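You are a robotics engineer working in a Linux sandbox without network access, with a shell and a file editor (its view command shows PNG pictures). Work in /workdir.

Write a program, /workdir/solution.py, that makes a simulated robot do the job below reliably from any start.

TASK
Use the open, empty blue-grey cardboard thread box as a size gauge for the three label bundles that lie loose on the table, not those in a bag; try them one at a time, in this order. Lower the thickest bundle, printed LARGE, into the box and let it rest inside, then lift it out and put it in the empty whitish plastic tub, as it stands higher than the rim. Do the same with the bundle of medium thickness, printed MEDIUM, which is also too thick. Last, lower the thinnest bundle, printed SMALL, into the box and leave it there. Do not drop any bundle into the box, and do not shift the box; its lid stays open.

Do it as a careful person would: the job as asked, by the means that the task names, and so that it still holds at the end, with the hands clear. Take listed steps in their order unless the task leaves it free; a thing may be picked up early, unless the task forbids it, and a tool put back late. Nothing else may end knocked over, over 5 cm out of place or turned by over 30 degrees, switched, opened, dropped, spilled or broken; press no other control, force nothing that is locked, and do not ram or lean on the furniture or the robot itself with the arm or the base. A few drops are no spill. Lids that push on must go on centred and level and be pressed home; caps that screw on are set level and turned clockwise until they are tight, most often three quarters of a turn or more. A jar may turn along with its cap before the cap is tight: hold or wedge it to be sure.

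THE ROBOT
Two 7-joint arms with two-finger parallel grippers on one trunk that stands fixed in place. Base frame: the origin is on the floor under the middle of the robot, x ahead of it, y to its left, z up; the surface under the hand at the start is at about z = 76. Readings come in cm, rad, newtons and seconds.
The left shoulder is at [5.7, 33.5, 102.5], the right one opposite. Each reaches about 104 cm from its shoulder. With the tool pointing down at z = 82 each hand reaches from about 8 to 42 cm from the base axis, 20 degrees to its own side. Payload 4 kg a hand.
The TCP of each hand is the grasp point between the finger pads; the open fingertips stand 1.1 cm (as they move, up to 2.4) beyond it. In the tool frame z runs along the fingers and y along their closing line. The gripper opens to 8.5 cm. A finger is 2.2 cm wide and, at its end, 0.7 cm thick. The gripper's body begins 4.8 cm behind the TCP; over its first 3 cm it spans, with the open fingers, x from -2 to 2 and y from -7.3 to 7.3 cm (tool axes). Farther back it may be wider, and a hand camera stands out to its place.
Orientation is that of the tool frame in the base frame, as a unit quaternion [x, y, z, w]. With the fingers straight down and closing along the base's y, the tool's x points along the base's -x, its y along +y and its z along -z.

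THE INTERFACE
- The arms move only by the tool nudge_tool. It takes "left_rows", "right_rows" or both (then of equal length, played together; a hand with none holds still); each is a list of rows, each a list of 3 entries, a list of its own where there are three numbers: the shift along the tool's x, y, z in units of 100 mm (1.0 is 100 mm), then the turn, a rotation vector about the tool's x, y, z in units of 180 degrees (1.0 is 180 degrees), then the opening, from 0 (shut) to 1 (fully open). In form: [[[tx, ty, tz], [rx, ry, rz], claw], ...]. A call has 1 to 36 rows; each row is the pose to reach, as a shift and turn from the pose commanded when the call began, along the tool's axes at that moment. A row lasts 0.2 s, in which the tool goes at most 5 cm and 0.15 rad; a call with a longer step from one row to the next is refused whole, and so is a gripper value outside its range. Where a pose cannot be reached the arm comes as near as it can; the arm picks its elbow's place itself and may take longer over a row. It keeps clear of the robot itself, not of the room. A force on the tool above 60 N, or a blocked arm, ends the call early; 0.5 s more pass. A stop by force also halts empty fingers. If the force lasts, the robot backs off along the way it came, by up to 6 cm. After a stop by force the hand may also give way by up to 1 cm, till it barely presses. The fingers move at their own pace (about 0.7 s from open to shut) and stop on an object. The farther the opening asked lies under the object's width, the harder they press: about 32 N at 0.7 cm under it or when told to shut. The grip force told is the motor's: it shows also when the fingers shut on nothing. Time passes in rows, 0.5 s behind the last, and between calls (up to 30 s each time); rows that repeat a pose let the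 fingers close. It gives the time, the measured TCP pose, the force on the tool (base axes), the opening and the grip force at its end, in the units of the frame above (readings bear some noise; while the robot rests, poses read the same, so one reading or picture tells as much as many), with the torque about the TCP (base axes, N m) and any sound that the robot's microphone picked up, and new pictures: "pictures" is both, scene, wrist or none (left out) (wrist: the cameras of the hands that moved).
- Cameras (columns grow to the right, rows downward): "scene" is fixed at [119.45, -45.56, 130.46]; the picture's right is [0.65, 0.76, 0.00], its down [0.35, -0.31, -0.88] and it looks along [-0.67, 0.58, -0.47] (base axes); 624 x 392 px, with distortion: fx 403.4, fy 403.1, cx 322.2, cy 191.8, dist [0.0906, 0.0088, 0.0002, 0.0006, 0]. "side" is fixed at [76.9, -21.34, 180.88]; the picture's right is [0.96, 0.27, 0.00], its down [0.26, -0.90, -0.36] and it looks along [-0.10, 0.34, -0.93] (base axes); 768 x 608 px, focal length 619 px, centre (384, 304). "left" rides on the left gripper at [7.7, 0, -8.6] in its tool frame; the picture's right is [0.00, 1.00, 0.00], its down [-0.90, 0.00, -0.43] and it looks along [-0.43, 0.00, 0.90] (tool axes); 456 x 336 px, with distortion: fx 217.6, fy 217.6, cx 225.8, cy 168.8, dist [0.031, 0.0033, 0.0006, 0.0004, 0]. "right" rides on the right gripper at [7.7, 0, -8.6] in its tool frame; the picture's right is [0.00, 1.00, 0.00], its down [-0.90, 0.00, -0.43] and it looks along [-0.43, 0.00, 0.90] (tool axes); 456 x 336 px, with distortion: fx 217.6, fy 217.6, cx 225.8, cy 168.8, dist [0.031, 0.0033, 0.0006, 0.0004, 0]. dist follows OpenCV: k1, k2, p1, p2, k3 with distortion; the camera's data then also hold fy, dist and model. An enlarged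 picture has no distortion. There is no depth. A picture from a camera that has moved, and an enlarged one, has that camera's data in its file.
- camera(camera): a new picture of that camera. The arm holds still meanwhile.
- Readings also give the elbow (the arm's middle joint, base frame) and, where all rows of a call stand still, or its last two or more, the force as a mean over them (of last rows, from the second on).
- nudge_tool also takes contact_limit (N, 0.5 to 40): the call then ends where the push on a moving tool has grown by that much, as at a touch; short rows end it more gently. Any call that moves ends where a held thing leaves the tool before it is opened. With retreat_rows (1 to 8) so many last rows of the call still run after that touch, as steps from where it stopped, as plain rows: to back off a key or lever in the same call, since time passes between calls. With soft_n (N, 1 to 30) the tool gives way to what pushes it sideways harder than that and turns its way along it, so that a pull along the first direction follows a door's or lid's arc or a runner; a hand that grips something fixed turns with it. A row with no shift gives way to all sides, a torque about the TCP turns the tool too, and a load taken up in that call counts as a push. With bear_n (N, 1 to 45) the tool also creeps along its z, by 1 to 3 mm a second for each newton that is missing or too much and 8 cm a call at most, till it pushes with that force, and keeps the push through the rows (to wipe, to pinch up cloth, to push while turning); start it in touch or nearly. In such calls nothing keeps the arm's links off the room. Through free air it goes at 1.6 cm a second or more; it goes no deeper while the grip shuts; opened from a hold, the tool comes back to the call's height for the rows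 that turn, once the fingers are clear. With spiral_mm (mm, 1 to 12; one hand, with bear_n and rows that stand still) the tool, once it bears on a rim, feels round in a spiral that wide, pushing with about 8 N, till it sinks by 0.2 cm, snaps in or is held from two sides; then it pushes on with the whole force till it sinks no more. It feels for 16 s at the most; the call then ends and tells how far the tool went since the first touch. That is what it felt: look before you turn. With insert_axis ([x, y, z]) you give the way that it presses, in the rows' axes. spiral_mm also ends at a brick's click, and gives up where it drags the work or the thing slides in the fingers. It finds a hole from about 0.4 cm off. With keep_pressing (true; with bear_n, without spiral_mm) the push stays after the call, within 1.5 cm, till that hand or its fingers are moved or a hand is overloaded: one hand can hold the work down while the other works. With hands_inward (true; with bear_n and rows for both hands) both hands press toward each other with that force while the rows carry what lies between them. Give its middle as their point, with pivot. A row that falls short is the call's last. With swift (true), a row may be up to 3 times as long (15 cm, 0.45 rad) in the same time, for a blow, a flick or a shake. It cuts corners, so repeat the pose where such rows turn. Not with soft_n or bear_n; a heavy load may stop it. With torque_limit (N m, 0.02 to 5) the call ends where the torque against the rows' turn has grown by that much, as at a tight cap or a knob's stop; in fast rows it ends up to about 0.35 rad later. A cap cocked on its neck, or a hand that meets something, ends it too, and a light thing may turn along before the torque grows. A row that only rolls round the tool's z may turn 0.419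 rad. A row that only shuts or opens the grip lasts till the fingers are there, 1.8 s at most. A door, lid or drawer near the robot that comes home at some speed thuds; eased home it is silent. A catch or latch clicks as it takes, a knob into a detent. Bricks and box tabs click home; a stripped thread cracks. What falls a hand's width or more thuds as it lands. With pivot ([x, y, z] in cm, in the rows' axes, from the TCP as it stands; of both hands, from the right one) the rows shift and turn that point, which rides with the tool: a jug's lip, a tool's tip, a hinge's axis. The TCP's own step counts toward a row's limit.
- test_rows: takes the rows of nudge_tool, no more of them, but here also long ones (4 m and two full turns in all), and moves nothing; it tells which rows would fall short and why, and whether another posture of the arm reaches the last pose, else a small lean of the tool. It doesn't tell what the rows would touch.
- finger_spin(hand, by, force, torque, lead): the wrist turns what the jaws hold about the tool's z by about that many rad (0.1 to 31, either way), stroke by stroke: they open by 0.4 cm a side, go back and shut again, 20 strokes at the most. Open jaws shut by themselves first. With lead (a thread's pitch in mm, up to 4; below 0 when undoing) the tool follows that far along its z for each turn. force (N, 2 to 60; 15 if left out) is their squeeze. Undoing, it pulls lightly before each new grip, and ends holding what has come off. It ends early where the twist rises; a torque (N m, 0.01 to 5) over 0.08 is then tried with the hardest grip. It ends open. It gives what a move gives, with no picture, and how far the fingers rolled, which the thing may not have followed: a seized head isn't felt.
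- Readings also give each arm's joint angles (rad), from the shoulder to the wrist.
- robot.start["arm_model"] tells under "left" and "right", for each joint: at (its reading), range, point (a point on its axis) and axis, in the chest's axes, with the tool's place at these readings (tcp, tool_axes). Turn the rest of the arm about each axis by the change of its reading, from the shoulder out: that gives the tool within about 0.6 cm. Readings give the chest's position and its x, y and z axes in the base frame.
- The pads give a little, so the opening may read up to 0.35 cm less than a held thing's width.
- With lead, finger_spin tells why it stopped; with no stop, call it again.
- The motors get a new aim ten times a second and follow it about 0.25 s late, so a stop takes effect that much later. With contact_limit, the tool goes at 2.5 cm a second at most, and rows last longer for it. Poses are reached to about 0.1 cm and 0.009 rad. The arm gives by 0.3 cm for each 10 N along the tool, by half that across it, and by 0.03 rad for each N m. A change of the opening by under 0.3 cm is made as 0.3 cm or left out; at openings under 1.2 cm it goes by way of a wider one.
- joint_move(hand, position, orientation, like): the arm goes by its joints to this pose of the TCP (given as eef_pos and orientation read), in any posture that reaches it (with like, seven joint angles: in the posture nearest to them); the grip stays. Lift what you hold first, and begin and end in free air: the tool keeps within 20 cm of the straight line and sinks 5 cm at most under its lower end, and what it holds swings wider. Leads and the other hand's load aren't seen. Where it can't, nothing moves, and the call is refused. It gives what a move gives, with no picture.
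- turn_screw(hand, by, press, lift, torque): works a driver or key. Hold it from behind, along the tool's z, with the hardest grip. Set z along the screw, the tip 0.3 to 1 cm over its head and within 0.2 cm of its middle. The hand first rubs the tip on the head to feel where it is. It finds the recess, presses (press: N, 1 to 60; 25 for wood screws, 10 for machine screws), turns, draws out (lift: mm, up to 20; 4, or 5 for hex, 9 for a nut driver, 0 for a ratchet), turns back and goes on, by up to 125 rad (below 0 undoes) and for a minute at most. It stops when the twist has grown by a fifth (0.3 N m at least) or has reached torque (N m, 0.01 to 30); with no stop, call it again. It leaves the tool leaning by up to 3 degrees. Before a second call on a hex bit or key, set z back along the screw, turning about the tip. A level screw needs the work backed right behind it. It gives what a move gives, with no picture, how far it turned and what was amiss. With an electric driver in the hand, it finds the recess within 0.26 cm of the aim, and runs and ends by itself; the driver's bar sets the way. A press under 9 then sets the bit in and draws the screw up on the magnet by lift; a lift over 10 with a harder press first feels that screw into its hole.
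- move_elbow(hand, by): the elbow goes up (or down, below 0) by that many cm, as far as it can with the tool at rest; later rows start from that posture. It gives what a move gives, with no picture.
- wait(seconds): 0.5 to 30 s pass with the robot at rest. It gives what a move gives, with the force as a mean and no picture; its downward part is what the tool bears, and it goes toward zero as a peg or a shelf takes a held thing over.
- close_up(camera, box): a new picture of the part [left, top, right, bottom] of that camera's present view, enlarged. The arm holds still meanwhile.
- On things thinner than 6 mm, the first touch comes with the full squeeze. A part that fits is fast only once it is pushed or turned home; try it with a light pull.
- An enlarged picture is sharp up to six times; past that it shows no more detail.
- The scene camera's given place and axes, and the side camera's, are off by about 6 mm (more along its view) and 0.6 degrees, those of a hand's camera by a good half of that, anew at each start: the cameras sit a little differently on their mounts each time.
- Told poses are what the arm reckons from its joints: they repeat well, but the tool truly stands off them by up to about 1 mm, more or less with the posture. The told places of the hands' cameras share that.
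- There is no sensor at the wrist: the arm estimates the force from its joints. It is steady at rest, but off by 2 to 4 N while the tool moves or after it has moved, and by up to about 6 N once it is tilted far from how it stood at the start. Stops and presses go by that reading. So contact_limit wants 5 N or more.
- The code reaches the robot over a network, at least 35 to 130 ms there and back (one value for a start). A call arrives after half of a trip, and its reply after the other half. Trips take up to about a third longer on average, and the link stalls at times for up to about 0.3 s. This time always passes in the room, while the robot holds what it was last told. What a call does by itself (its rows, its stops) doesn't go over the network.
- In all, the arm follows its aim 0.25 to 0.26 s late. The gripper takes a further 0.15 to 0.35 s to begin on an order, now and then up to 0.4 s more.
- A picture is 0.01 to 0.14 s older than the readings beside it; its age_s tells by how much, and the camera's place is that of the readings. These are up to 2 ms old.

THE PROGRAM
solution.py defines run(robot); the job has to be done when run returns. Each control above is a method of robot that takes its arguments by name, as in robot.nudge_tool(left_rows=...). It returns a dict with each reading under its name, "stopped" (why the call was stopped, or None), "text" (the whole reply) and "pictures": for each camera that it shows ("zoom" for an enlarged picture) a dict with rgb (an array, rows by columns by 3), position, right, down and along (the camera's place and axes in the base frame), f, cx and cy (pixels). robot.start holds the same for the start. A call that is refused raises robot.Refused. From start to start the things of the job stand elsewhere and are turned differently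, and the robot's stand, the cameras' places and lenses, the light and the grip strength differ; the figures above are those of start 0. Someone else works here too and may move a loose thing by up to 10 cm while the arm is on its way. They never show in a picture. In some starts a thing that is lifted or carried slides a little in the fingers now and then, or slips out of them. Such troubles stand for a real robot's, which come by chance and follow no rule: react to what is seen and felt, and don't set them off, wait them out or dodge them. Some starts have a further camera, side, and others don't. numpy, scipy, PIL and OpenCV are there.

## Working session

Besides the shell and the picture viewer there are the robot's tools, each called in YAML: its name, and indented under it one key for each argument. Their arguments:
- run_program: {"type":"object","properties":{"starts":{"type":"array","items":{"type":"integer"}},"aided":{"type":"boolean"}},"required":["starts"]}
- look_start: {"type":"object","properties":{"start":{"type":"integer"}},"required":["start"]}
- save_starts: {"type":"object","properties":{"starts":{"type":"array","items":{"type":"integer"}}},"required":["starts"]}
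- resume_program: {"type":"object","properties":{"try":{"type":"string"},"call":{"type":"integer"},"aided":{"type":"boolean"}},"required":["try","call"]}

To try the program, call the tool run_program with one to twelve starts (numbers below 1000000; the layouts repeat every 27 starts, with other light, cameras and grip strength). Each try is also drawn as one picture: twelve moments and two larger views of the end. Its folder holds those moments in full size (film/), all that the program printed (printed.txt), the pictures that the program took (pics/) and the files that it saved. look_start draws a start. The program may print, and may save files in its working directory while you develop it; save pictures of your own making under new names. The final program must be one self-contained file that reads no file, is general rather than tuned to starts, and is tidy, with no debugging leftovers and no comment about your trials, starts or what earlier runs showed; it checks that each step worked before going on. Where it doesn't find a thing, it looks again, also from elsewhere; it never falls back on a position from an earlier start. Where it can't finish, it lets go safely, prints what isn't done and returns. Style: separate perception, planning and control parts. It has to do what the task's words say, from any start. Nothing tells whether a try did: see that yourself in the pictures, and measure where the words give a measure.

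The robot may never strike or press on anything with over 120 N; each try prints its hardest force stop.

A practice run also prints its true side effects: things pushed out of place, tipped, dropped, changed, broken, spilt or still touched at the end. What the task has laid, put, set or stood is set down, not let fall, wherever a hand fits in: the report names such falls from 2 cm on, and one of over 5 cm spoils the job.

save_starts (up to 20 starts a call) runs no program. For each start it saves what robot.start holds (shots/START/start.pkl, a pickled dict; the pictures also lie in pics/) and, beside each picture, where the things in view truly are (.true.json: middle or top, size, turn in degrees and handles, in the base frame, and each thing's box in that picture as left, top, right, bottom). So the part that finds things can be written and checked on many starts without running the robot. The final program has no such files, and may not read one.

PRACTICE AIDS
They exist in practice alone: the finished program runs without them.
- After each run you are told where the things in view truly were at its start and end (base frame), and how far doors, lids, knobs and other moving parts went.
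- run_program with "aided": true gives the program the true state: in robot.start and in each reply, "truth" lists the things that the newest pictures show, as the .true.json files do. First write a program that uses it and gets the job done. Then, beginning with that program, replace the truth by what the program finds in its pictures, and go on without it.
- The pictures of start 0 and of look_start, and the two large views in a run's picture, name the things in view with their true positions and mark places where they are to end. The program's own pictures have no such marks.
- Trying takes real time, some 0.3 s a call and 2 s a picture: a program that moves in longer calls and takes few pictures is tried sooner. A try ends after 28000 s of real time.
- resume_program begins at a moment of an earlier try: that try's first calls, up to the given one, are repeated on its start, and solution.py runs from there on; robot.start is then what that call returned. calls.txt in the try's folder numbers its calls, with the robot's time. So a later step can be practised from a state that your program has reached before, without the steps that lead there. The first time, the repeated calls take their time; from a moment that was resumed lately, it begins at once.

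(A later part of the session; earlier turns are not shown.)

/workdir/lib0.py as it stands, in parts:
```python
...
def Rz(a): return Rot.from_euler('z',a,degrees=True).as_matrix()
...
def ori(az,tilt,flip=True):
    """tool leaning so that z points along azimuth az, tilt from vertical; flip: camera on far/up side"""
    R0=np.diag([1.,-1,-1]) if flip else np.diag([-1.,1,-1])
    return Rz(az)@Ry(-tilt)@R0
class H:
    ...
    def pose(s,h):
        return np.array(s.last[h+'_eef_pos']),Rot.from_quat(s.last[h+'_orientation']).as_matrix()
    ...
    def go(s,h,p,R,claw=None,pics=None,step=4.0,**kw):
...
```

View /workdir/v/a.png

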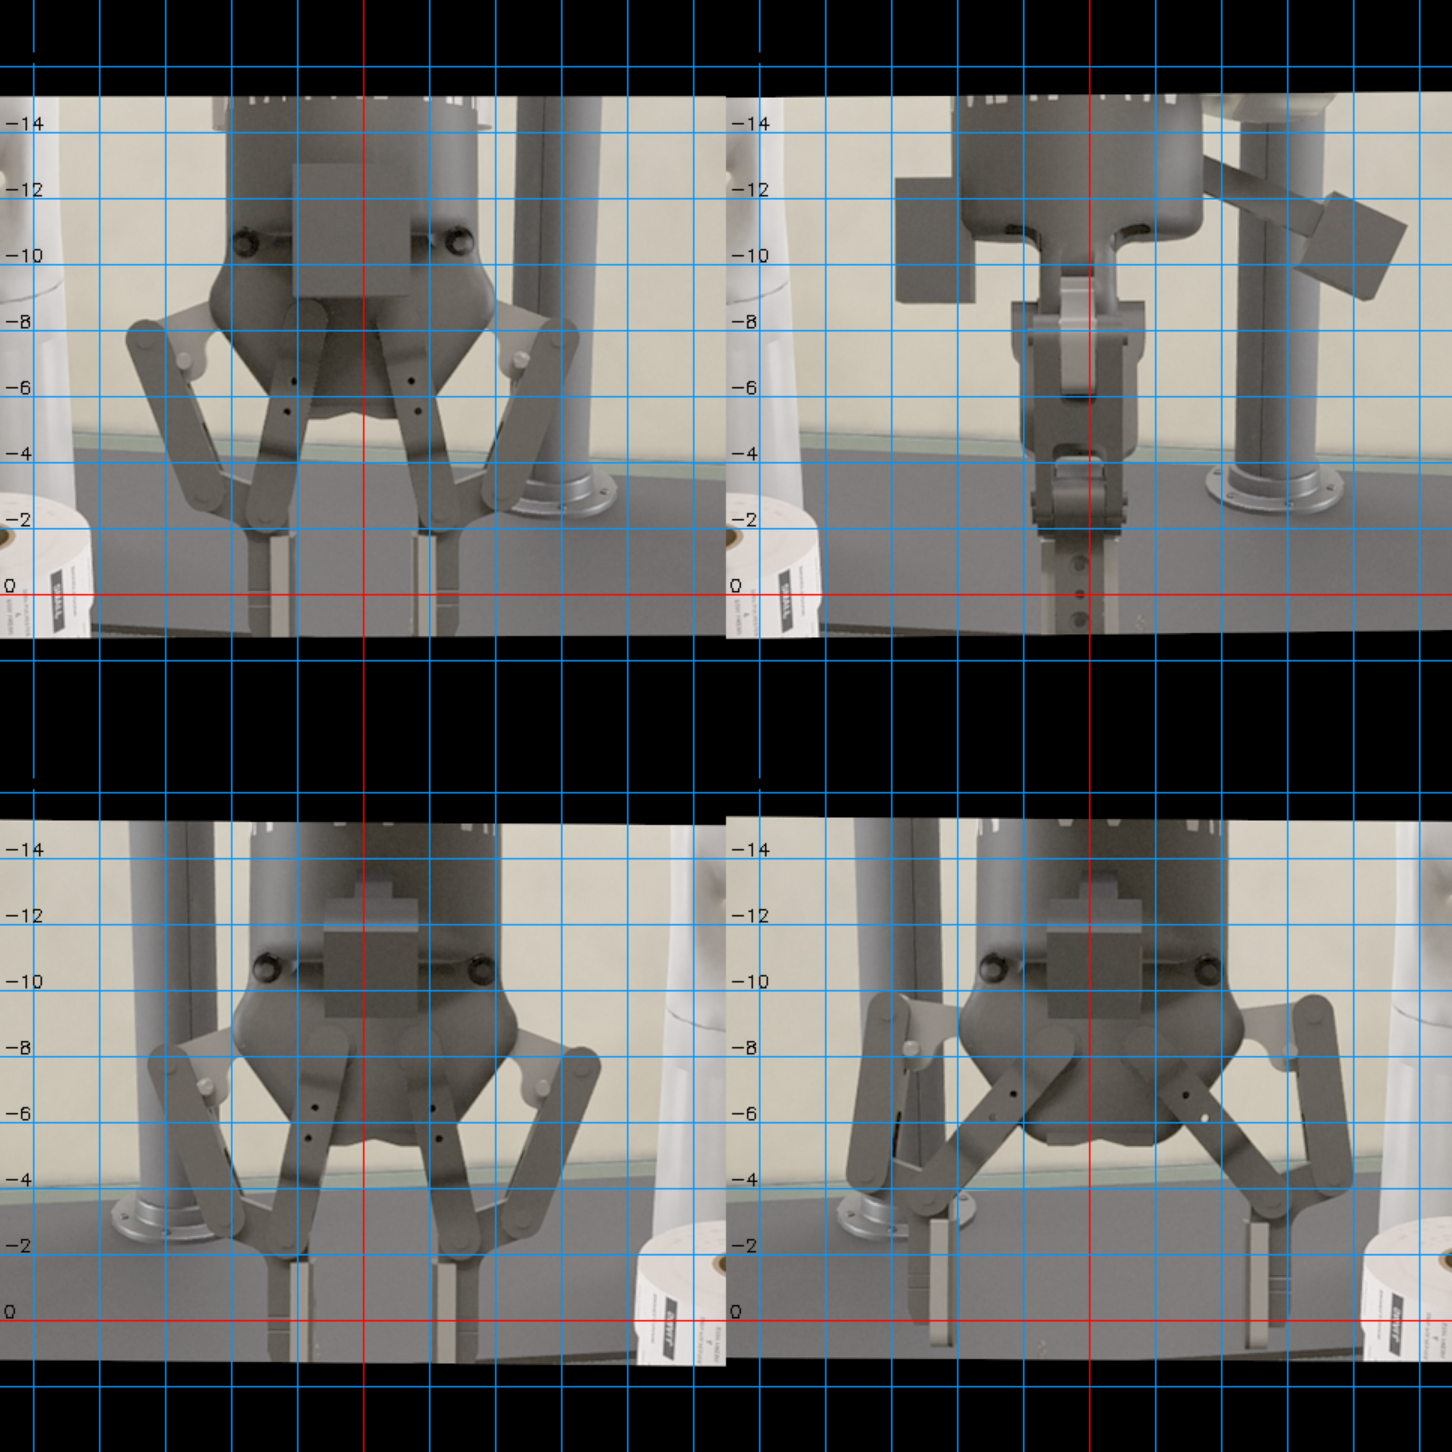

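View /workdir/v/b.png

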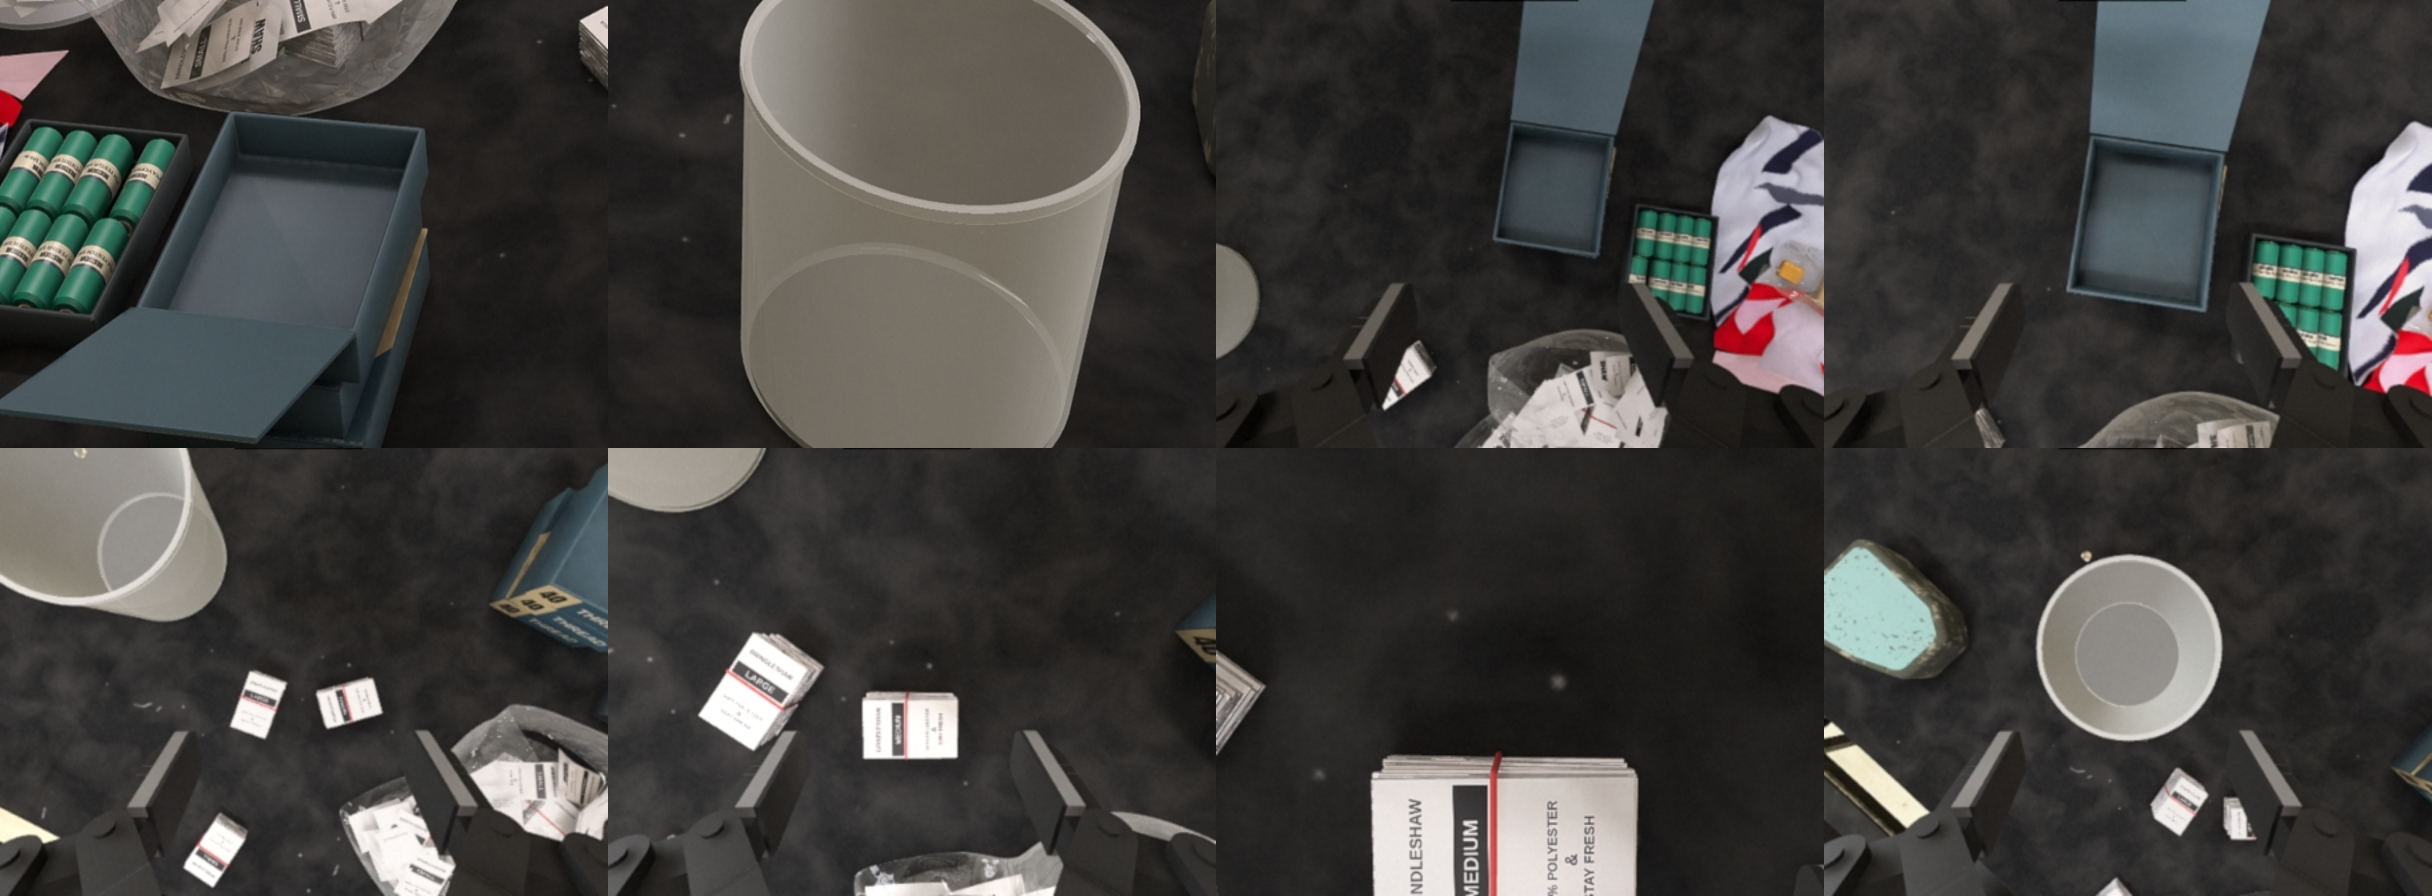

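```bash
cd /workdir
cat lib0.py > solution.py; cat >> solution.py <<'E'
def run(robot):
    h=H(robot); log=[]
    T={t['name']:t for t in robot.start['truth']}
    def tr(tag):
        r=robot.camera(camera='side')
        print(tag,[(t['name'][-14:],t['centre'],t['yaw'],t['tilt']) for t in r['truth'] if t['name'].startswith(('bundle','top','spare'))])
    def guarded(hand,d,lim=5,step=0.1):
        p,R=h.pose(hand)
        rows=h.rows(hand,p+np.array(d),R,h.claw[hand],step)
        h.last=robot.nudge_tool(**{hand+'_rows':rows},contact_limit=lim)
        print('guarded',h.last['stopped'],h.last[hand+'_eef_pos'],h.last[hand+'_wrist_force'],h.last['time_s'])
    def grip(hand,g):
        h.claw[hand]=g/8.5
        h.last=robot.nudge_tool(**{hand+'_rows':[[[0,0,0],[0,0,0],g/8.5]]})
        print('grip',g,h.last[hand+'_finger_gap'],h.last[hand+'_finger_force'],h.last[hand+'_wrist_force'],h.last['time_s'],h.last[hand+'_eef_pos'])
    h.go('left',[42,40,112],ori(20,0,False))
    h.go('right',[50,-15,105],ori(-90,0,False))
    h.go('right',[50,-15,105],ori(10,0,True))
    up=np.array([0,0,1.])
    tub=np.array(T['spare tub']['centre'])
    def pick(name,az,tilt,a,zt):
        c=np.array(T[name]['centre']); R=ori(az,tilt,True)
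        p=np.array([c[0],c[1],76+zt])+Rz(az)[:,0]*a-R[:,2]*2.33
        h.go('right',p+up*15,R,claw=5.5/8.5); h.go('right',p+up*1,R); guarded('right',-up*1,8,0.25)
        grip('right',2.5); h.go('right',p+up*18,R,pics='wrist'); return p,R
    p,R=pick('bundle of 200 LARGE labels',9,15,0,1.0)
    q=p+np.array([76.6-51.2,-19.8+0.3,81.2-76])
    h.go('right',q+up*12-R[:,2]*2,R,pics='wrist'); h.go('right',q+up*1.5,R); guarded('right',-up*2.5)
    print('expected at floor 81.2',q); print(h.last['text'])
    grip('right',4.8); q2=h.pose('right')[0]; h.go('right',q2+up*8,R,pics='wrist'); tr('in box')
    h.go('right',q2+up*.9,R); grip('right',2.5); h.go('right',q2+up*14-R[:,2]*2,R)
    R=ori(20,15,True)
    # bottom 4 cm above table
    t=np.array([tub[0]+1,tub[1]+.4,q2[2]+.9-81.4+76+4.5])
    h.go('right',t-R[:,2]*14,R,pics='wrist'); h.go('right',t,R,pics='wrist'); tr('held'); grip('right',4.5); tr('let go'); print(h.last['text'][-200:])
    h.go('right',t-R[:,2]*14,R,pics='wrist')
    p,R=pick('bundle of 150 MEDIUM labels',-45,-10,2,1.0)
    R=ori(40,30,True); t=np.array([tub[0],tub[1],87.8])+R[:,2]*3
    h.go('right',t-R[:,2]*14,R,pics='wrist'); h.go('right',t,R,pics='wrist'); tr('held'); grip('right',4.5); tr('let go')
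    h.go('right',t-R[:,2]*14,R,pics='wrist')
    p,R=pick('bundle of 100 SMALL labels',-5,15,0,0.6)
    q=p+np.array([76.6-36.3,-19.8+3.7,81.2-76])
    h.go('right',q+up*12-R[:,2]*2,R,pics='wrist'); h.go('right',q+up*2.8,R); tr('held'); grip('right',4.8); tr('let go')
    h.go('right',q+up*12-R[:,2]*2,R,pics='wrist')
E
```

```text
(no output)
```

run_program:
  starts: [2]
  aided: true

```text
start 2: the program crashed; ended at 26 s after 14 calls; force stops 0; side effects: none; picture: runs/005_start2/film.png
truly, at the start (base frame, cm): bundle of 200 LARGE labels middle [51.2, -0.3, 77.6], turned -81.0 degrees; top thread box middle [76.6, -19.8, 82.4], turned -89.0 degrees; spare tub middle [59.0, 15.6, 81.9], turned 179.0 degrees; bundle of 150 MEDIUM labels middle [55.6, -7.8, 77.2], turned 45.0 degrees; bundle of 100 SMALL labels middle [36.3, -3.7, 76.8], turned 85.0 degrees; ribbon end of the tied rolls middle [32.5, -31.1, 83.7], its own corners [[37.2, -27.5, 82.7], [27.2, -29.4, 80.8], [26.7, -28.9, 84.2], [37.2, -27.5, 86.2]], 53% lying open; tied label rolls middle [31.7, -26.3, 81.6], turned -90.0 degrees; care label middle [47.5, -27.7, 79.5], its own corners [[50.3, -25.9, 79.4], [47.1, -24.4, 79.4], [44.7, -29.4, 79.6], [47.9, -30.9, 79.7]], 100% lying open; size label middle [44.4, -22.3, 78.1], its own corners [[41.5, -21.0, 77.1], [42.0, -24.5, 77.6], [47.3, -23.5, 79.0], [46.8, -20.1, 78.6]], 100% lying open; size label middle [44.8, -23.8, 78.3], its own corners [[46.2, -20.7, 78.3], [42.8, -21.4, 77.2], [43.5, -26.8, 78.6], [46.8, -26.1, 79.4]], 100% lying open; size label middle [47.7, -24.8, 78.7], its own corners [[50.7, -26.1, 78.9], [50.1, -22.6, 78.4], [44.7, -23.7, 78.1], [45.3, -27.0, 78.8]], 100% lying open; care label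 middle [44.9, -26.4, 78.5], its own corners [[42.2, -28.0, 77.5], [44.8, -29.7, 78.8], [47.7, -24.9, 79.4], [44.9, -23.2, 78.0]], 100% lying open; care label middle [45.6, -19.6, 78.1], its own corners [[42.7, -21.1, 77.5], [45.5, -22.9, 78.4], [48.5, -18.2, 78.6], [45.7, -16.3, 77.8]], 100% lying open; care label middle [47.5, -24.8, 78.6], its own corners [[46.4, -27.9, 78.9], [49.8, -27.1, 79.1], [48.7, -21.7, 78.2], [45.3, -22.5, 78.0]], 100% lying open; care label middle [44.9, -20.5, 77.9], its own corners [[44.2, -17.3, 77.5], [41.9, -19.8, 76.8], [45.6, -23.7, 78.4], [47.9, -21.2, 79.0]], 100% lying open; size label middle [46.8, -18.9, 78.2], its own corners [[43.9, -17.5, 77.3], [44.3, -21.0, 77.8], [49.7, -20.3, 79.0], [49.3, -16.8, 78.7]], 100% lying open
truly, at the end (base frame, cm): bundle of 200 LARGE labels middle [76.5, -19.9, 83.2], turned -81.0 degrees; top thread box middle [76.7, -19.8, 82.4], turned -89.0 degrees; spare tub middle [59.0, 15.6, 81.9], turned 179.0 degrees; bundle of 150 MEDIUM labels middle [55.6, -7.8, 77.2], turned 45.0 degrees; bundle of 100 SMALL labels middle [36.3, -3.7, 76.8], turned 85.0 degrees; middle thread box lid middle [76.7, -20.4, 81.1], turned to -0.0 degrees (shut 0.0, open 150.0); top thread box lid middle [87.0, -19.5, 86.5], turned to 150.0 degrees (shut 0.0, open 150.0); middle thread box middle [76.7, -20.4, 79.8], turned -91.0 degrees; bottom thread box lid middle [77.0, -19.9, 78.5], turned to -0.0 degrees (shut 0.0, open 150.0); bottom thread box middle [77.0, -19.9, 77.2], turned -88.0 degrees; thread spool middle [74.7, -31.1, 77.3], turned -89.0 degrees; thread spool middle [69.7, -30.7, 77.3], turned -89.0 degrees; thread spool middle [74.8, -33.1, 77.3], turned -89.0 degrees; thread spool middle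 [69.7, -33.2, 77.3], turned -89.0 degrees; thread spool middle [74.8, -34.9, 77.3], turned -89.0 degrees; thread tray middle [72.3, -33.9, 77.0], turned -89.0 degrees
truly, parts that move: top thread box lid turns from 0 (shut) to 150 (open) degrees: 150 at the start, 150 to 150 on the way, 150 at the end; middle thread box lid turns from 0 (shut) to 150 (open) degrees: -0 at the start, -0 to -0 on the way, -0 at the end; bottom thread box lid turns from 0 (shut) to 150 (open) degrees: -0 at the start, -0 to -0 on the way, -0 at the end
.42, 79.25]
right t 16.1 err [-0.01 -0.07  0.1 ] 0.25 None [0.503, 0.501, -0.314, 1.499, 0.363, 0.969, -0.785] [-1.4, 0.3, -1.7]
right t 18.3 err [ 0.04  0.16 -0.2 ] 0.24 None [0.07, 0.871, -0.339, 0.791, 0.293, 1.253, -0.157] [0.0, 0.2, 0.8]
right t 19.7 err [-0.   -0.08  0.06] 0.14 None [0.061, 0.962, -0.3, 1.0, 0.314, 0.955, -0.197] [1.3, -0.9, 2.0]
guarded stopped in row 17 (right hand): the force on the tool changed by as much as was asked; the commanded pose now lies on the row's line, as far along as the tool got [76.04, -20.03, 84.86] [0.2, 1.0, -0.2] 23.7
expected at floor 81.2 [ 76.00437615 -19.89433755  84.45060718]
time_s: 23.7
left_eef_pos: [41.98, 40.02, 111.95]
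left_orientation: [-0.173, 0.985, 0.001, -0.001]
left_wrist_force: [-0.7, -0.4, 1.1]
left_moment: [0.04, 0.05, -0.16]
left_finger_gap: 8.52
left_finger_force: 0.1
left_joint angles: [0.07, 0.122, 0.309, 1.494, -0.035, 1.532, 3.033]
left_elbow: [11.4, 33.2, 144.19]
right_eef_pos: [76.04, -20.03, 84.86]
right_orientation: [0.988, 0.078, 0.13, -0.011]
right_wrist_force: [0.2, 1.0, -0.2]
right_moment: [-0.22, -0.09, -0.01]
right_finger_gap: 3.49
right_finger_force: 31.8
right_joint angles: [0.061, 0.974, -0.295, 1.011, 0.316, 0.93, -0.199]
right_elbow: [40.71, -31.4, 126.29]
right joints allow a turn about the tool's z of: [3.491, -3.491]
chest position: [-0.0, -0.01, 102.47]
chest axes: [[1.0, 0.0, 0.0], [0.0, 1.0, 0.0], [0.0, 0.0, 1.0]]
stopped in row 17 (right hand): the force on the tool changed by as much as was asked; the commanded pose now lies on the row's line, as far along as the tool got
grip 4.8 4.79 0.1 [0.6, 1.0, -1.1] 24.7 [75.93, -20.06, 84.73]
right t 25.7 err [-0.02  0.05  0.08] 0.39 None [0.073, 0.902, -0.302, 0.892, 0.291, 1.119, -0.171] [-0.7, -0.8, -2.7]
Traceback (most recent call last):
  File "solution.py", line 68, in run
    grip('right',4.8); q2=h.pose('right')[0]; h.go('right',q2+up*8,R,pics='wrist'); tr('in box')
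                                                                                    ~~^^^^^^^^^^
  File "solution.py", line 44, in tr
    print(tag,[(t['name'][-14:],t['centre'],t['yaw'],t['tilt']) for t in r['truth'] if t['name'].startswith(('bundle','top','spare'))])
                                            ~^^^^^^^
KeyError: 'yaw'
```

```bash
cd /workdir; sed -i "s/t\['yaw'\],t\['tilt'\]/t.get('yaw'),t.get('tilt')/; s/; print(h.last\['text'\])$//" solution.py; sed -i "s/q2\[2\]+.9-81.4+76+4.5/q2[2]+.9-81.6+76+4.5/; s/h.go('right',q+up\*2.8,R)/h.go('right',q+up*3.0,R)/" solution.py; sed -i "s/^        print(h,'t'.*/        pass/" solution.py; grep -n "hardest\|force stop" -r runs/005_start2/printed.txt; head -8 runs/005_start2/printed.txt | cut -c1-250
```

```text
left t 2.1 err [-0.05  0.08 -0.05] 0.24 None [0.066, 0.124, 0.311, 1.494, -0.037, 1.532, 3.035] [0.3, -0.4, 2.1]
right t 5.5 err [ 0.03  0.01 -0.03] 0.36 None [-0.019, 0.492, -0.681, 1.311, 0.307, 1.447, 0.929] [0.3, -1.3, -0.9]
right t 8.5 err [-0.01  0.02  0.03] 0.52 None [0.161, 0.426, -0.351, 1.33, 0.14, 1.405, -0.328] [0.4, -1.7, -0.3]
right t 10.2 err [-0.01  0.01 -0.07] 0.45 None [0.513, 0.539, -0.3, 1.541, 0.386, 0.902, -0.813] [0.7, -0.7, -1.5]
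right t 11.6 err [0.04 0.06 0.03] 0.31 None [0.599, 0.733, -0.166, 1.709, 0.503, 0.532, -0.967] [1.2, 0.5, -0.8]
guarded None [50.69, -0.45, 79.23] [0.6, -0.2, -1.3] 13.0
grip 2.5 3.49 31.7 [0.2, 0.0, -0.4] 14.3 [50.69, -0.42, 79.25]
right t 16.1 err [-0.01 -0.07  0.1 ] 0.25 None [0.503, 0.501, -0.314, 1.499, 0.363, 0.969, -0.785] [-1.4, 0.3, -1.7]
```

run_program:
  starts: [2]
  aided: true

```text
start 2: the program ran to its end; ended at 69 s after 45 calls; force stops 0; side effects: none; picture: runs/006_start2/film.png
truly, at the start (base frame, cm): bundle of 200 LARGE labels middle [51.2, -0.3, 77.6], turned -81.0 degrees; top thread box middle [76.6, -19.8, 82.4], turned -89.0 degrees; spare tub middle [59.0, 15.6, 81.9], turned 179.0 degrees; bundle of 150 MEDIUM labels middle [55.6, -7.8, 77.2], turned 45.0 degrees; bundle of 100 SMALL labels middle [36.3, -3.7, 76.8], turned 85.0 degrees; ribbon end of the tied rolls middle [32.5, -31.1, 83.7], its own corners [[37.2, -27.5, 82.7], [27.2, -29.4, 80.8], [26.7, -28.9, 84.2], [37.2, -27.5, 86.2]], 53% lying open; tied label rolls middle [31.7, -26.3, 81.6], turned -90.0 degrees; care label middle [47.5, -27.7, 79.5], its own corners [[50.3, -25.9, 79.4], [47.1, -24.4, 79.4], [44.7, -29.4, 79.6], [47.9, -30.9, 79.7]], 100% lying open; size label middle [44.4, -22.3, 78.1], its own corners [[41.5, -21.0, 77.1], [42.0, -24.5, 77.6], [47.3, -23.5, 79.0], [46.8, -20.1, 78.6]], 100% lying open; size label middle [44.8, -23.8, 78.3], its own corners [[46.2, -20.7, 78.3], [42.8, -21.4, 77.2], [43.5, -26.8, 78.6], [46.8, -26.1, 79.4]], 100% lying open; size label middle [47.7, -24.8, 78.7], its own corners [[50.7, -26.1, 78.9], [50.1, -22.6, 78.4], [44.7, -23.7, 78.1], [45.3, -27.0, 78.8]], 100% lying open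; care label middle [44.9, -26.4, 78.5], its own corners [[42.2, -28.0, 77.5], [44.8, -29.7, 78.8], [47.7, -24.9, 79.4], [44.9, -23.2, 78.0]], 100% lying open; care label middle [45.6, -19.6, 78.1], its own corners [[42.7, -21.1, 77.5], [45.5, -22.9, 78.4], [48.5, -18.2, 78.6], [45.7, -16.3, 77.8]], 100% lying open; care label middle [47.5, -24.8, 78.6], its own corners [[46.4, -27.9, 78.9], [49.8, -27.1, 79.1], [48.7, -21.7, 78.2], [45.3, -22.5, 78.0]], 100% lying open; care label middle [44.9, -20.5, 77.9], its own corners [[44.2, -17.3, 77.5], [41.9, -19.8, 76.8], [45.6, -23.7, 78.4], [47.9, -21.2, 79.0]], 100% lying open; size label middle [46.8, -18.9, 78.2], its own corners [[43.9, -17.5, 77.3], [44.3, -21.0, 77.8], [49.7, -20.3, 79.0], [49.3, -16.8, 78.7]], 100% lying open
truly, at the end (base frame, cm): bundle of 200 LARGE labels middle [60.7, 16.0, 78.0], turned -68.0 degrees; top thread box middle [76.6, -19.8, 82.4], turned -89.0 degrees; spare tub middle [59.0, 15.6, 81.9], turned 179.0 degrees; bundle of 150 MEDIUM labels middle [60.2, 16.6, 80.8], turned 131.0 degrees; bundle of 100 SMALL labels middle [76.6, -19.7, 82.4], turned 85.0 degrees; top thread box lid middle [87.0, -19.5, 86.5], turned to 150.0 degrees (shut 0.0, open 150.0); middle thread box lid middle [76.7, -20.4, 81.1], turned to -0.0 degrees (shut 0.0, open 150.0); middle thread box middle [76.7, -20.4, 79.8], turned -91.0 degrees; bottom thread box lid middle [77.0, -19.9, 78.5], turned to -0.0 degrees (shut 0.0, open 150.0); bottom thread box middle [77.0, -19.9, 77.2], turned -88.0 degrees; thread spool middle [74.7, -31.1, 77.3], turned -89.0 degrees; thread spool middle [69.7, -30.7, 77.3], turned -89.0 degrees; thread spool middle [74.8, -33.1, 77.3], turned -89.0 degrees; thread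 spool middle [69.7, -33.2, 77.3], turned -89.0 degrees; thread spool middle [74.8, -34.9, 77.3], turned -89.0 degrees; thread tray middle [72.3, -33.9, 77.0], turned -89.0 degrees
truly, parts that move: top thread box lid turns from 0 (shut) to 150 (open) degrees: 150 at the start, 150 to 150 on the way, 150 at the end; middle thread box lid turns from 0 (shut) to 150 (open) degrees: -0 at the start, -0 to -0 on the way, -0 at the end; bottom thread box lid turns from 0 (shut) to 150 (open) degrees: -0 at the start, -0 to -0 on the way, -0 at the end
re tub', [59.0, 15.6, 81.9], 179.0, 0), (' MEDIUM labels', [55.6, -7.8, 77.2], 45.0, 0), ('0 SMALL labels', [36.3, -3.7, 76.8], 85.0, 0), ('thread box lid', [87.0, -19.5, 86.5], None, None)]
grip 2.5 3.52 33.3 [-0.2, 1.0, -1.2] 27.0 [75.97, -20.01, 85.79]
held [('0 LARGE labels', [60.6, 16.2, 82.2], -70.0, 0), ('top thread box', [76.6, -19.8, 82.4], -89.0, 0), ('spare tub', [59.0, 15.6, 81.9], 179.0, 0), (' MEDIUM labels', [55.6, -7.8, 77.2], 45.0, 0), ('0 SMALL labels', [36.3, -3.7, 76.8], 85.0, 0)]
grip 4.5 4.49 0.0 [0.9, -1.0, 1.4] 34.1 [60.02, 15.98, 84.75]
let go [('0 LARGE labels', [60.7, 16.0, 78.0], -68.0, 0), ('top thread box', [76.6, -19.8, 82.4], -89.0, 0), ('spare tub', [59.0, 15.6, 81.9], 179.0, 0), (' MEDIUM labels', [55.6, -7.8, 77.2], 45.0, 0), ('0 SMALL labels', [36.3, -3.7, 76.8], 85.0, 0)]
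ight_elbow: [34.29, -10.6, 124.19]
right joints allow a turn about the tool's z of: [2.967, -3.84]
chest position: [-0.0, -0.01, 102.47]
chest axes: [[1.0, 0.0, 0.0], [0.0, 1.0, 0.0], [0.0, 0.0, 1.0]]
guarded None [57.37, -9.46, 79.27] [1.7, -0.7, 1.5] 41.2
grip 2.5 3.52 33.3 [1.4, -1.0, 1.8] 42.6 [57.37, -9.47, 79.28]
held [('0 LARGE labels', [60.7, 16.0, 78.0], -69.0, 0), ('top thread box', [76.6, -19.8, 82.4], -89.0, 0), ('spare tub', [59.0, 15.6, 81.9], 179.0, 0), (' MEDIUM labels', [59.8, 16.3, 82.3], 131.0, 38), ('0 SMALL labels', [36.3, -3.7, 76.8], 85.0, 0)]
grip 4.5 4.49 0.0 [0.6, 0.1, -0.2] 51.8 [60.14, 16.6, 85.18]
let go [('0 LARGE labels', [60.7, 16.0, 78.0], -68.0, 0), ('top thread box', [76.6, -19.8, 82.4], -89.0, 0), ('spare tub', [59.0, 15.6, 81.9], 179.0, 0), (' MEDIUM labels', [60.2, 16.6, 80.8], 131.0, 0), ('0 SMALL labels', [36.3, -3.7, 76.8], 85.0, 0)]
guarded None [35.67, -3.6, 78.85] [0.3, 0.0, -1.3] 58.8
grip 2.5 3.49 33.0 [0.2, 0.2, -1.2] 60.2 [35.66, -3.6, 78.86]
held [('0 LARGE labels', [60.7, 16.0, 78.0], -68.0, 0), ('top thread box', [76.6, -19.8, 82.4], -89.0, 0), ('spare tub', [59.0, 15.6, 81.9], 179.0, 0), (' MEDIUM labels', [60.2, 16.6, 80.8], 131.0, 0), ('0 SMALL labels', [76.6, -19.8, 84.9], 85.0, 0), ('thread box lid', [87.0, -19.5, 86.5], None, None)]
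grip 4.8 4.79 0.0 [-0.8, 0.0, 0.0] 67.3 [75.91, -19.71, 86.98]
let go [('0 LARGE labels', [60.7, 16.0, 78.0], -68.0, 0), ('top thread box', [76.6, -19.8, 82.4], -89.0, 0), ('spare tub', [59.0, 15.6, 81.9], 179.0, 0), (' MEDIUM labels', [60.2, 16.6, 80.8], 131.0, 0), ('0 SMALL labels', [76.6, -19.7, 82.4], 85.0, 0), ('thread box lid', [87.0, -19.5, 86.5], None, None)]
```

```bash
cd /workdir
mkdir -p src; cat > src/a_geometry.py <<'E'
"""Gauge three label bundles in an open thread box and sort them.

Lengths are in cm and angles in rad. Poses are 4 x 4 matrices in the robot's base frame.
"""
import itertools
from dataclasses import dataclass, field

import cv2
import numpy as np
from scipy import ndimage
from scipy.optimize import least_squares
from scipy.spatial.transform import Rotation

# ======================================================================================
# Geometry: poses, and the shapes of the hand and of the things
# ======================================================================================

UP = np.array([0.0, 0.0, 1.0])
TABLE_Z = 76.0
FULL_GAP = 8.5
SIDES = {"left": 1.0, "right": -1.0}
rad = np.radians


def pose(position, rotation=np.eye(3)):
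    matrix = np.eye(4)
    matrix[:3, :3] = rotation
    matrix[:3, 3] = position
    return matrix


def shifted(frame, offset):
    return pose(frame[:3, 3] + offset, frame[:3, :3])


def to_base(frame, points):
    return points @ frame[:3, :3].T + frame[:3, 3]


def to_local(frame, points):
    return (points - frame[:3, 3]) @ frame[:3, :3]


def turn(vector):
    return cv2.Rodrigues(np.asarray(vector, float))[0]


def turn_vector(rotation):
    return Rotation.from_matrix(rotation).as_rotvec()


def direction(azimuth):
    return np.array([np.cos(azimuth), np.sin(azimuth), 0.0])


def azimuth_of(vector):
    return np.arctan2(vector[1], vector[0])


def wrap(angle):
    return (angle + np.pi) % (2 * np.pi) - np.pi


def tool_axes(heading, lean=np.zeros(3)):
    """A downward tool with its camera toward `heading`, its fingers leant along `lean`."""
    return turn(np.cross(lean, UP)) @ turn(UP * heading) @ np.diag([1.0, -1.0, -1.0])


def heading_and_lean(axes):
    """The inverse of tool_axes."""
    level = axes[:, 2] * [1, 1, 0]
    sine = np.linalg.norm(level)
    lean = level * np.arctan2(sine, -axes[2, 2]) / max(sine, 1e-9)
    return azimuth_of(turn(np.cross(UP, lean)) @ axes[:, 0]), lean


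@dataclass(frozen=True)
class Reach:
    """What one arm can reach, judged by where its wrist has to be and how far it has to roll."""
    side: float
    shoulder: np.ndarray
    span: float
    wrist_to_tcp: float

    @classmethod
    def from_start(cls, start, hand):
        model = start["arm_model"][hand]
        chest = pose(start["chest position"], np.array(start["chest axes"]).T)
        joints = np.array(model["point"])
        shoulder, elbow, wrist = joints[1], joints[3], joints[5]
        span = np.linalg.norm(elbow - shoulder) + np.linalg.norm(wrist - elbow)
        return cls(SIDES[hand], to_base(chest, shoulder), span, np.linalg.norm(wrist - model["tcp"]))

    def outward(self, point):
        """The azimuth from the shoulder to a point."""
        return azimuth_of(point - self.shoulder)

    def roll(self, tool):
        """The tool's roll, counted from the middle of the last joint's range."""
        return wrap(heading_and_lean(tool[:3, :3])[0] - self.outward(tool[:3, 3]) + self.side * rad(20))

    def slack(self, tool):
        """How much farther the arm could stretch."""
        wrist = tool[:3, 3] - self.wrist_to_tcp * tool[:3, 2]
        return self.span - np.linalg.norm(wrist - self.shoulder)

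    def allows(self, tool, slack=1.0):
        return self.slack(tool) > slack and abs(self.roll(tool)) < rad(150)

    def between(self, start, end, share):
        """A pose on the way between two, rolling the way that the last joint can go."""
        position = start[:3, 3] + share * (end[:3, 3] - start[:3, 3])
        roll = self.roll(start) + share * (self.roll(end) - self.roll(start))
        leans = [heading_and_lean(tool[:3, :3])[1] for tool in (start, end)]
        heading = roll + self.outward(position) - self.side * rad(20)
        return pose(position, tool_axes(heading, leans[0] + share * (leans[1] - leans[0])))
E
cat > /tmp/collect.py <<'E'
import pickle
class Arm:
    def __init__(s,robot,hand):
        s.robot=robot; s.hand=hand; s.reach=Reach.from_start(robot.start,hand); s.reply=robot.start; s.aim=s.tool(); s.gap=FULL_GAP
    def tool(s):
        return pose(s.reply[s.hand+'_eef_pos'],Rotation.from_quat(s.reply[s.hand+'_orientation']).as_matrix())
    def go(s,goal,pic=False):
        fine=[s.reach.between(s.aim,goal,u) for u in np.linspace(0,1,21)]
        n=int(np.ceil(20*max(max(np.linalg.norm(b[:3,3]-a[:3,3])/4.5,np.linalg.norm(turn_vector(a[:3,:3].T@b[:3,:3]))/0.14) for a,b in zip(fine,fine[1:]))))
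        n=max(n,1)
        path=[s.reach.between(s.aim,goal,(i+1)/n) for i in range(n)]
        for k in range(0,n,20):
            ch=path[k:k+20]
            rows=[[(to_local(s.aim,t[:3,3])/10).tolist(),(turn_vector(s.aim[:3,:3].T@t[:3,:3])/np.pi).tolist(),s.gap/FULL_GAP] for t in ch]
            s.reply=s.robot.nudge_tool(**{s.hand+'_rows':rows}); s.aim=ch[-1]
        t=s.tool(); e=np.linalg.norm(t[:3,3]-goal[:3,3]); a=np.degrees(np.linalg.norm(turn_vector(t[:3,:3].T@goal[:3,:3])))
        print(s.hand,s.reply['time_s'],'err %.2f %.1f'%(e,a),'slack %.1f roll %.0f'%(s.reach.slack(goal),np.degrees(s.reach.roll(goal))),s.reply[s.hand+'_joint angles'],s.reply['stopped'])
        if e>.3 or a>1.5: s.aim=t
CAM=np.array([7.7,0,-8.6]); ALONG=np.array([-0.4283,0,0.9036])
def view(arm,target,dist,psi,tilt):
    target=np.array(target,float); out=arm.reach.outward(target)
    for extra in range(0,45,3):
        R=tool_axes(out+rad(psi),rad(tilt+extra)*direction(out))
        t=pose(target-dist*R@ALONG-R@CAM,R)
        if arm.reach.allows(t,1.5): break
    return t
def run(robot):
    T={t['name']:t for t in robot.start['truth']}
    arms={h:Arm(robot,h) for h in SIDES}; log=[]
    def shot(arm,tag):
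        r=robot.camera(camera=arm.hand)
        arm.reply={**arm.reply,**{k:v for k,v in r.items() if k.startswith(arm.hand)}}
        log.append(dict(tag=tag,hand=arm.hand,pic=r['pictures'][arm.hand],tool=arm.tool(),truth=[t for t in r['truth'] if t['name'].startswith(('bundle','top','spare'))],keys=list(r)))
    def park(arm):
        p=np.array([42,arm.reach.side*42,112.]); arm.go(pose(p,tool_axes(arm.reach.outward(p)-arm.reach.side*rad(60))))
    park(arms['right'])
    for h in ('left','right'):
        arm=arms[h]; s=arm.reach.side
        arm.go(view(arm,[54,0,76],40,-s*85,0)); shot(arm,'survey')
        arm.go(view(arm,[38,s*8,76],45,0,25)); shot(arm,'survey')
        arm.go(view(arm,[70,s*14,76],45,0,25)); shot(arm,'survey')
        arm.go(view(arm,[54,s*10,76],40,s*75,0)); shot(arm,'survey')
        tub=np.array(T['spare tub']['centre']); 
        if h=='left':
            arm.go(view(arm,[tub[0],tub[1],87.8],24,0,25)); shot(arm,'tub'); park(arm)
    for n,t in T.items():
        if n.startswith('bundle'):
            c=t['centre']
            arm.go(view(arm,c,30,0,25)); shot(arm,'b30 '+n)
    b=T['top thread box']['centre']
    arm.go(view(arm,b,28,0,25)); shot(arm,'box')
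    pickle.dump(log,open('log.pkl','wb'))
    print('done')
E
cat src/a_geometry.py /tmp/collect.py > solution.py
```

```text
(no output)
```

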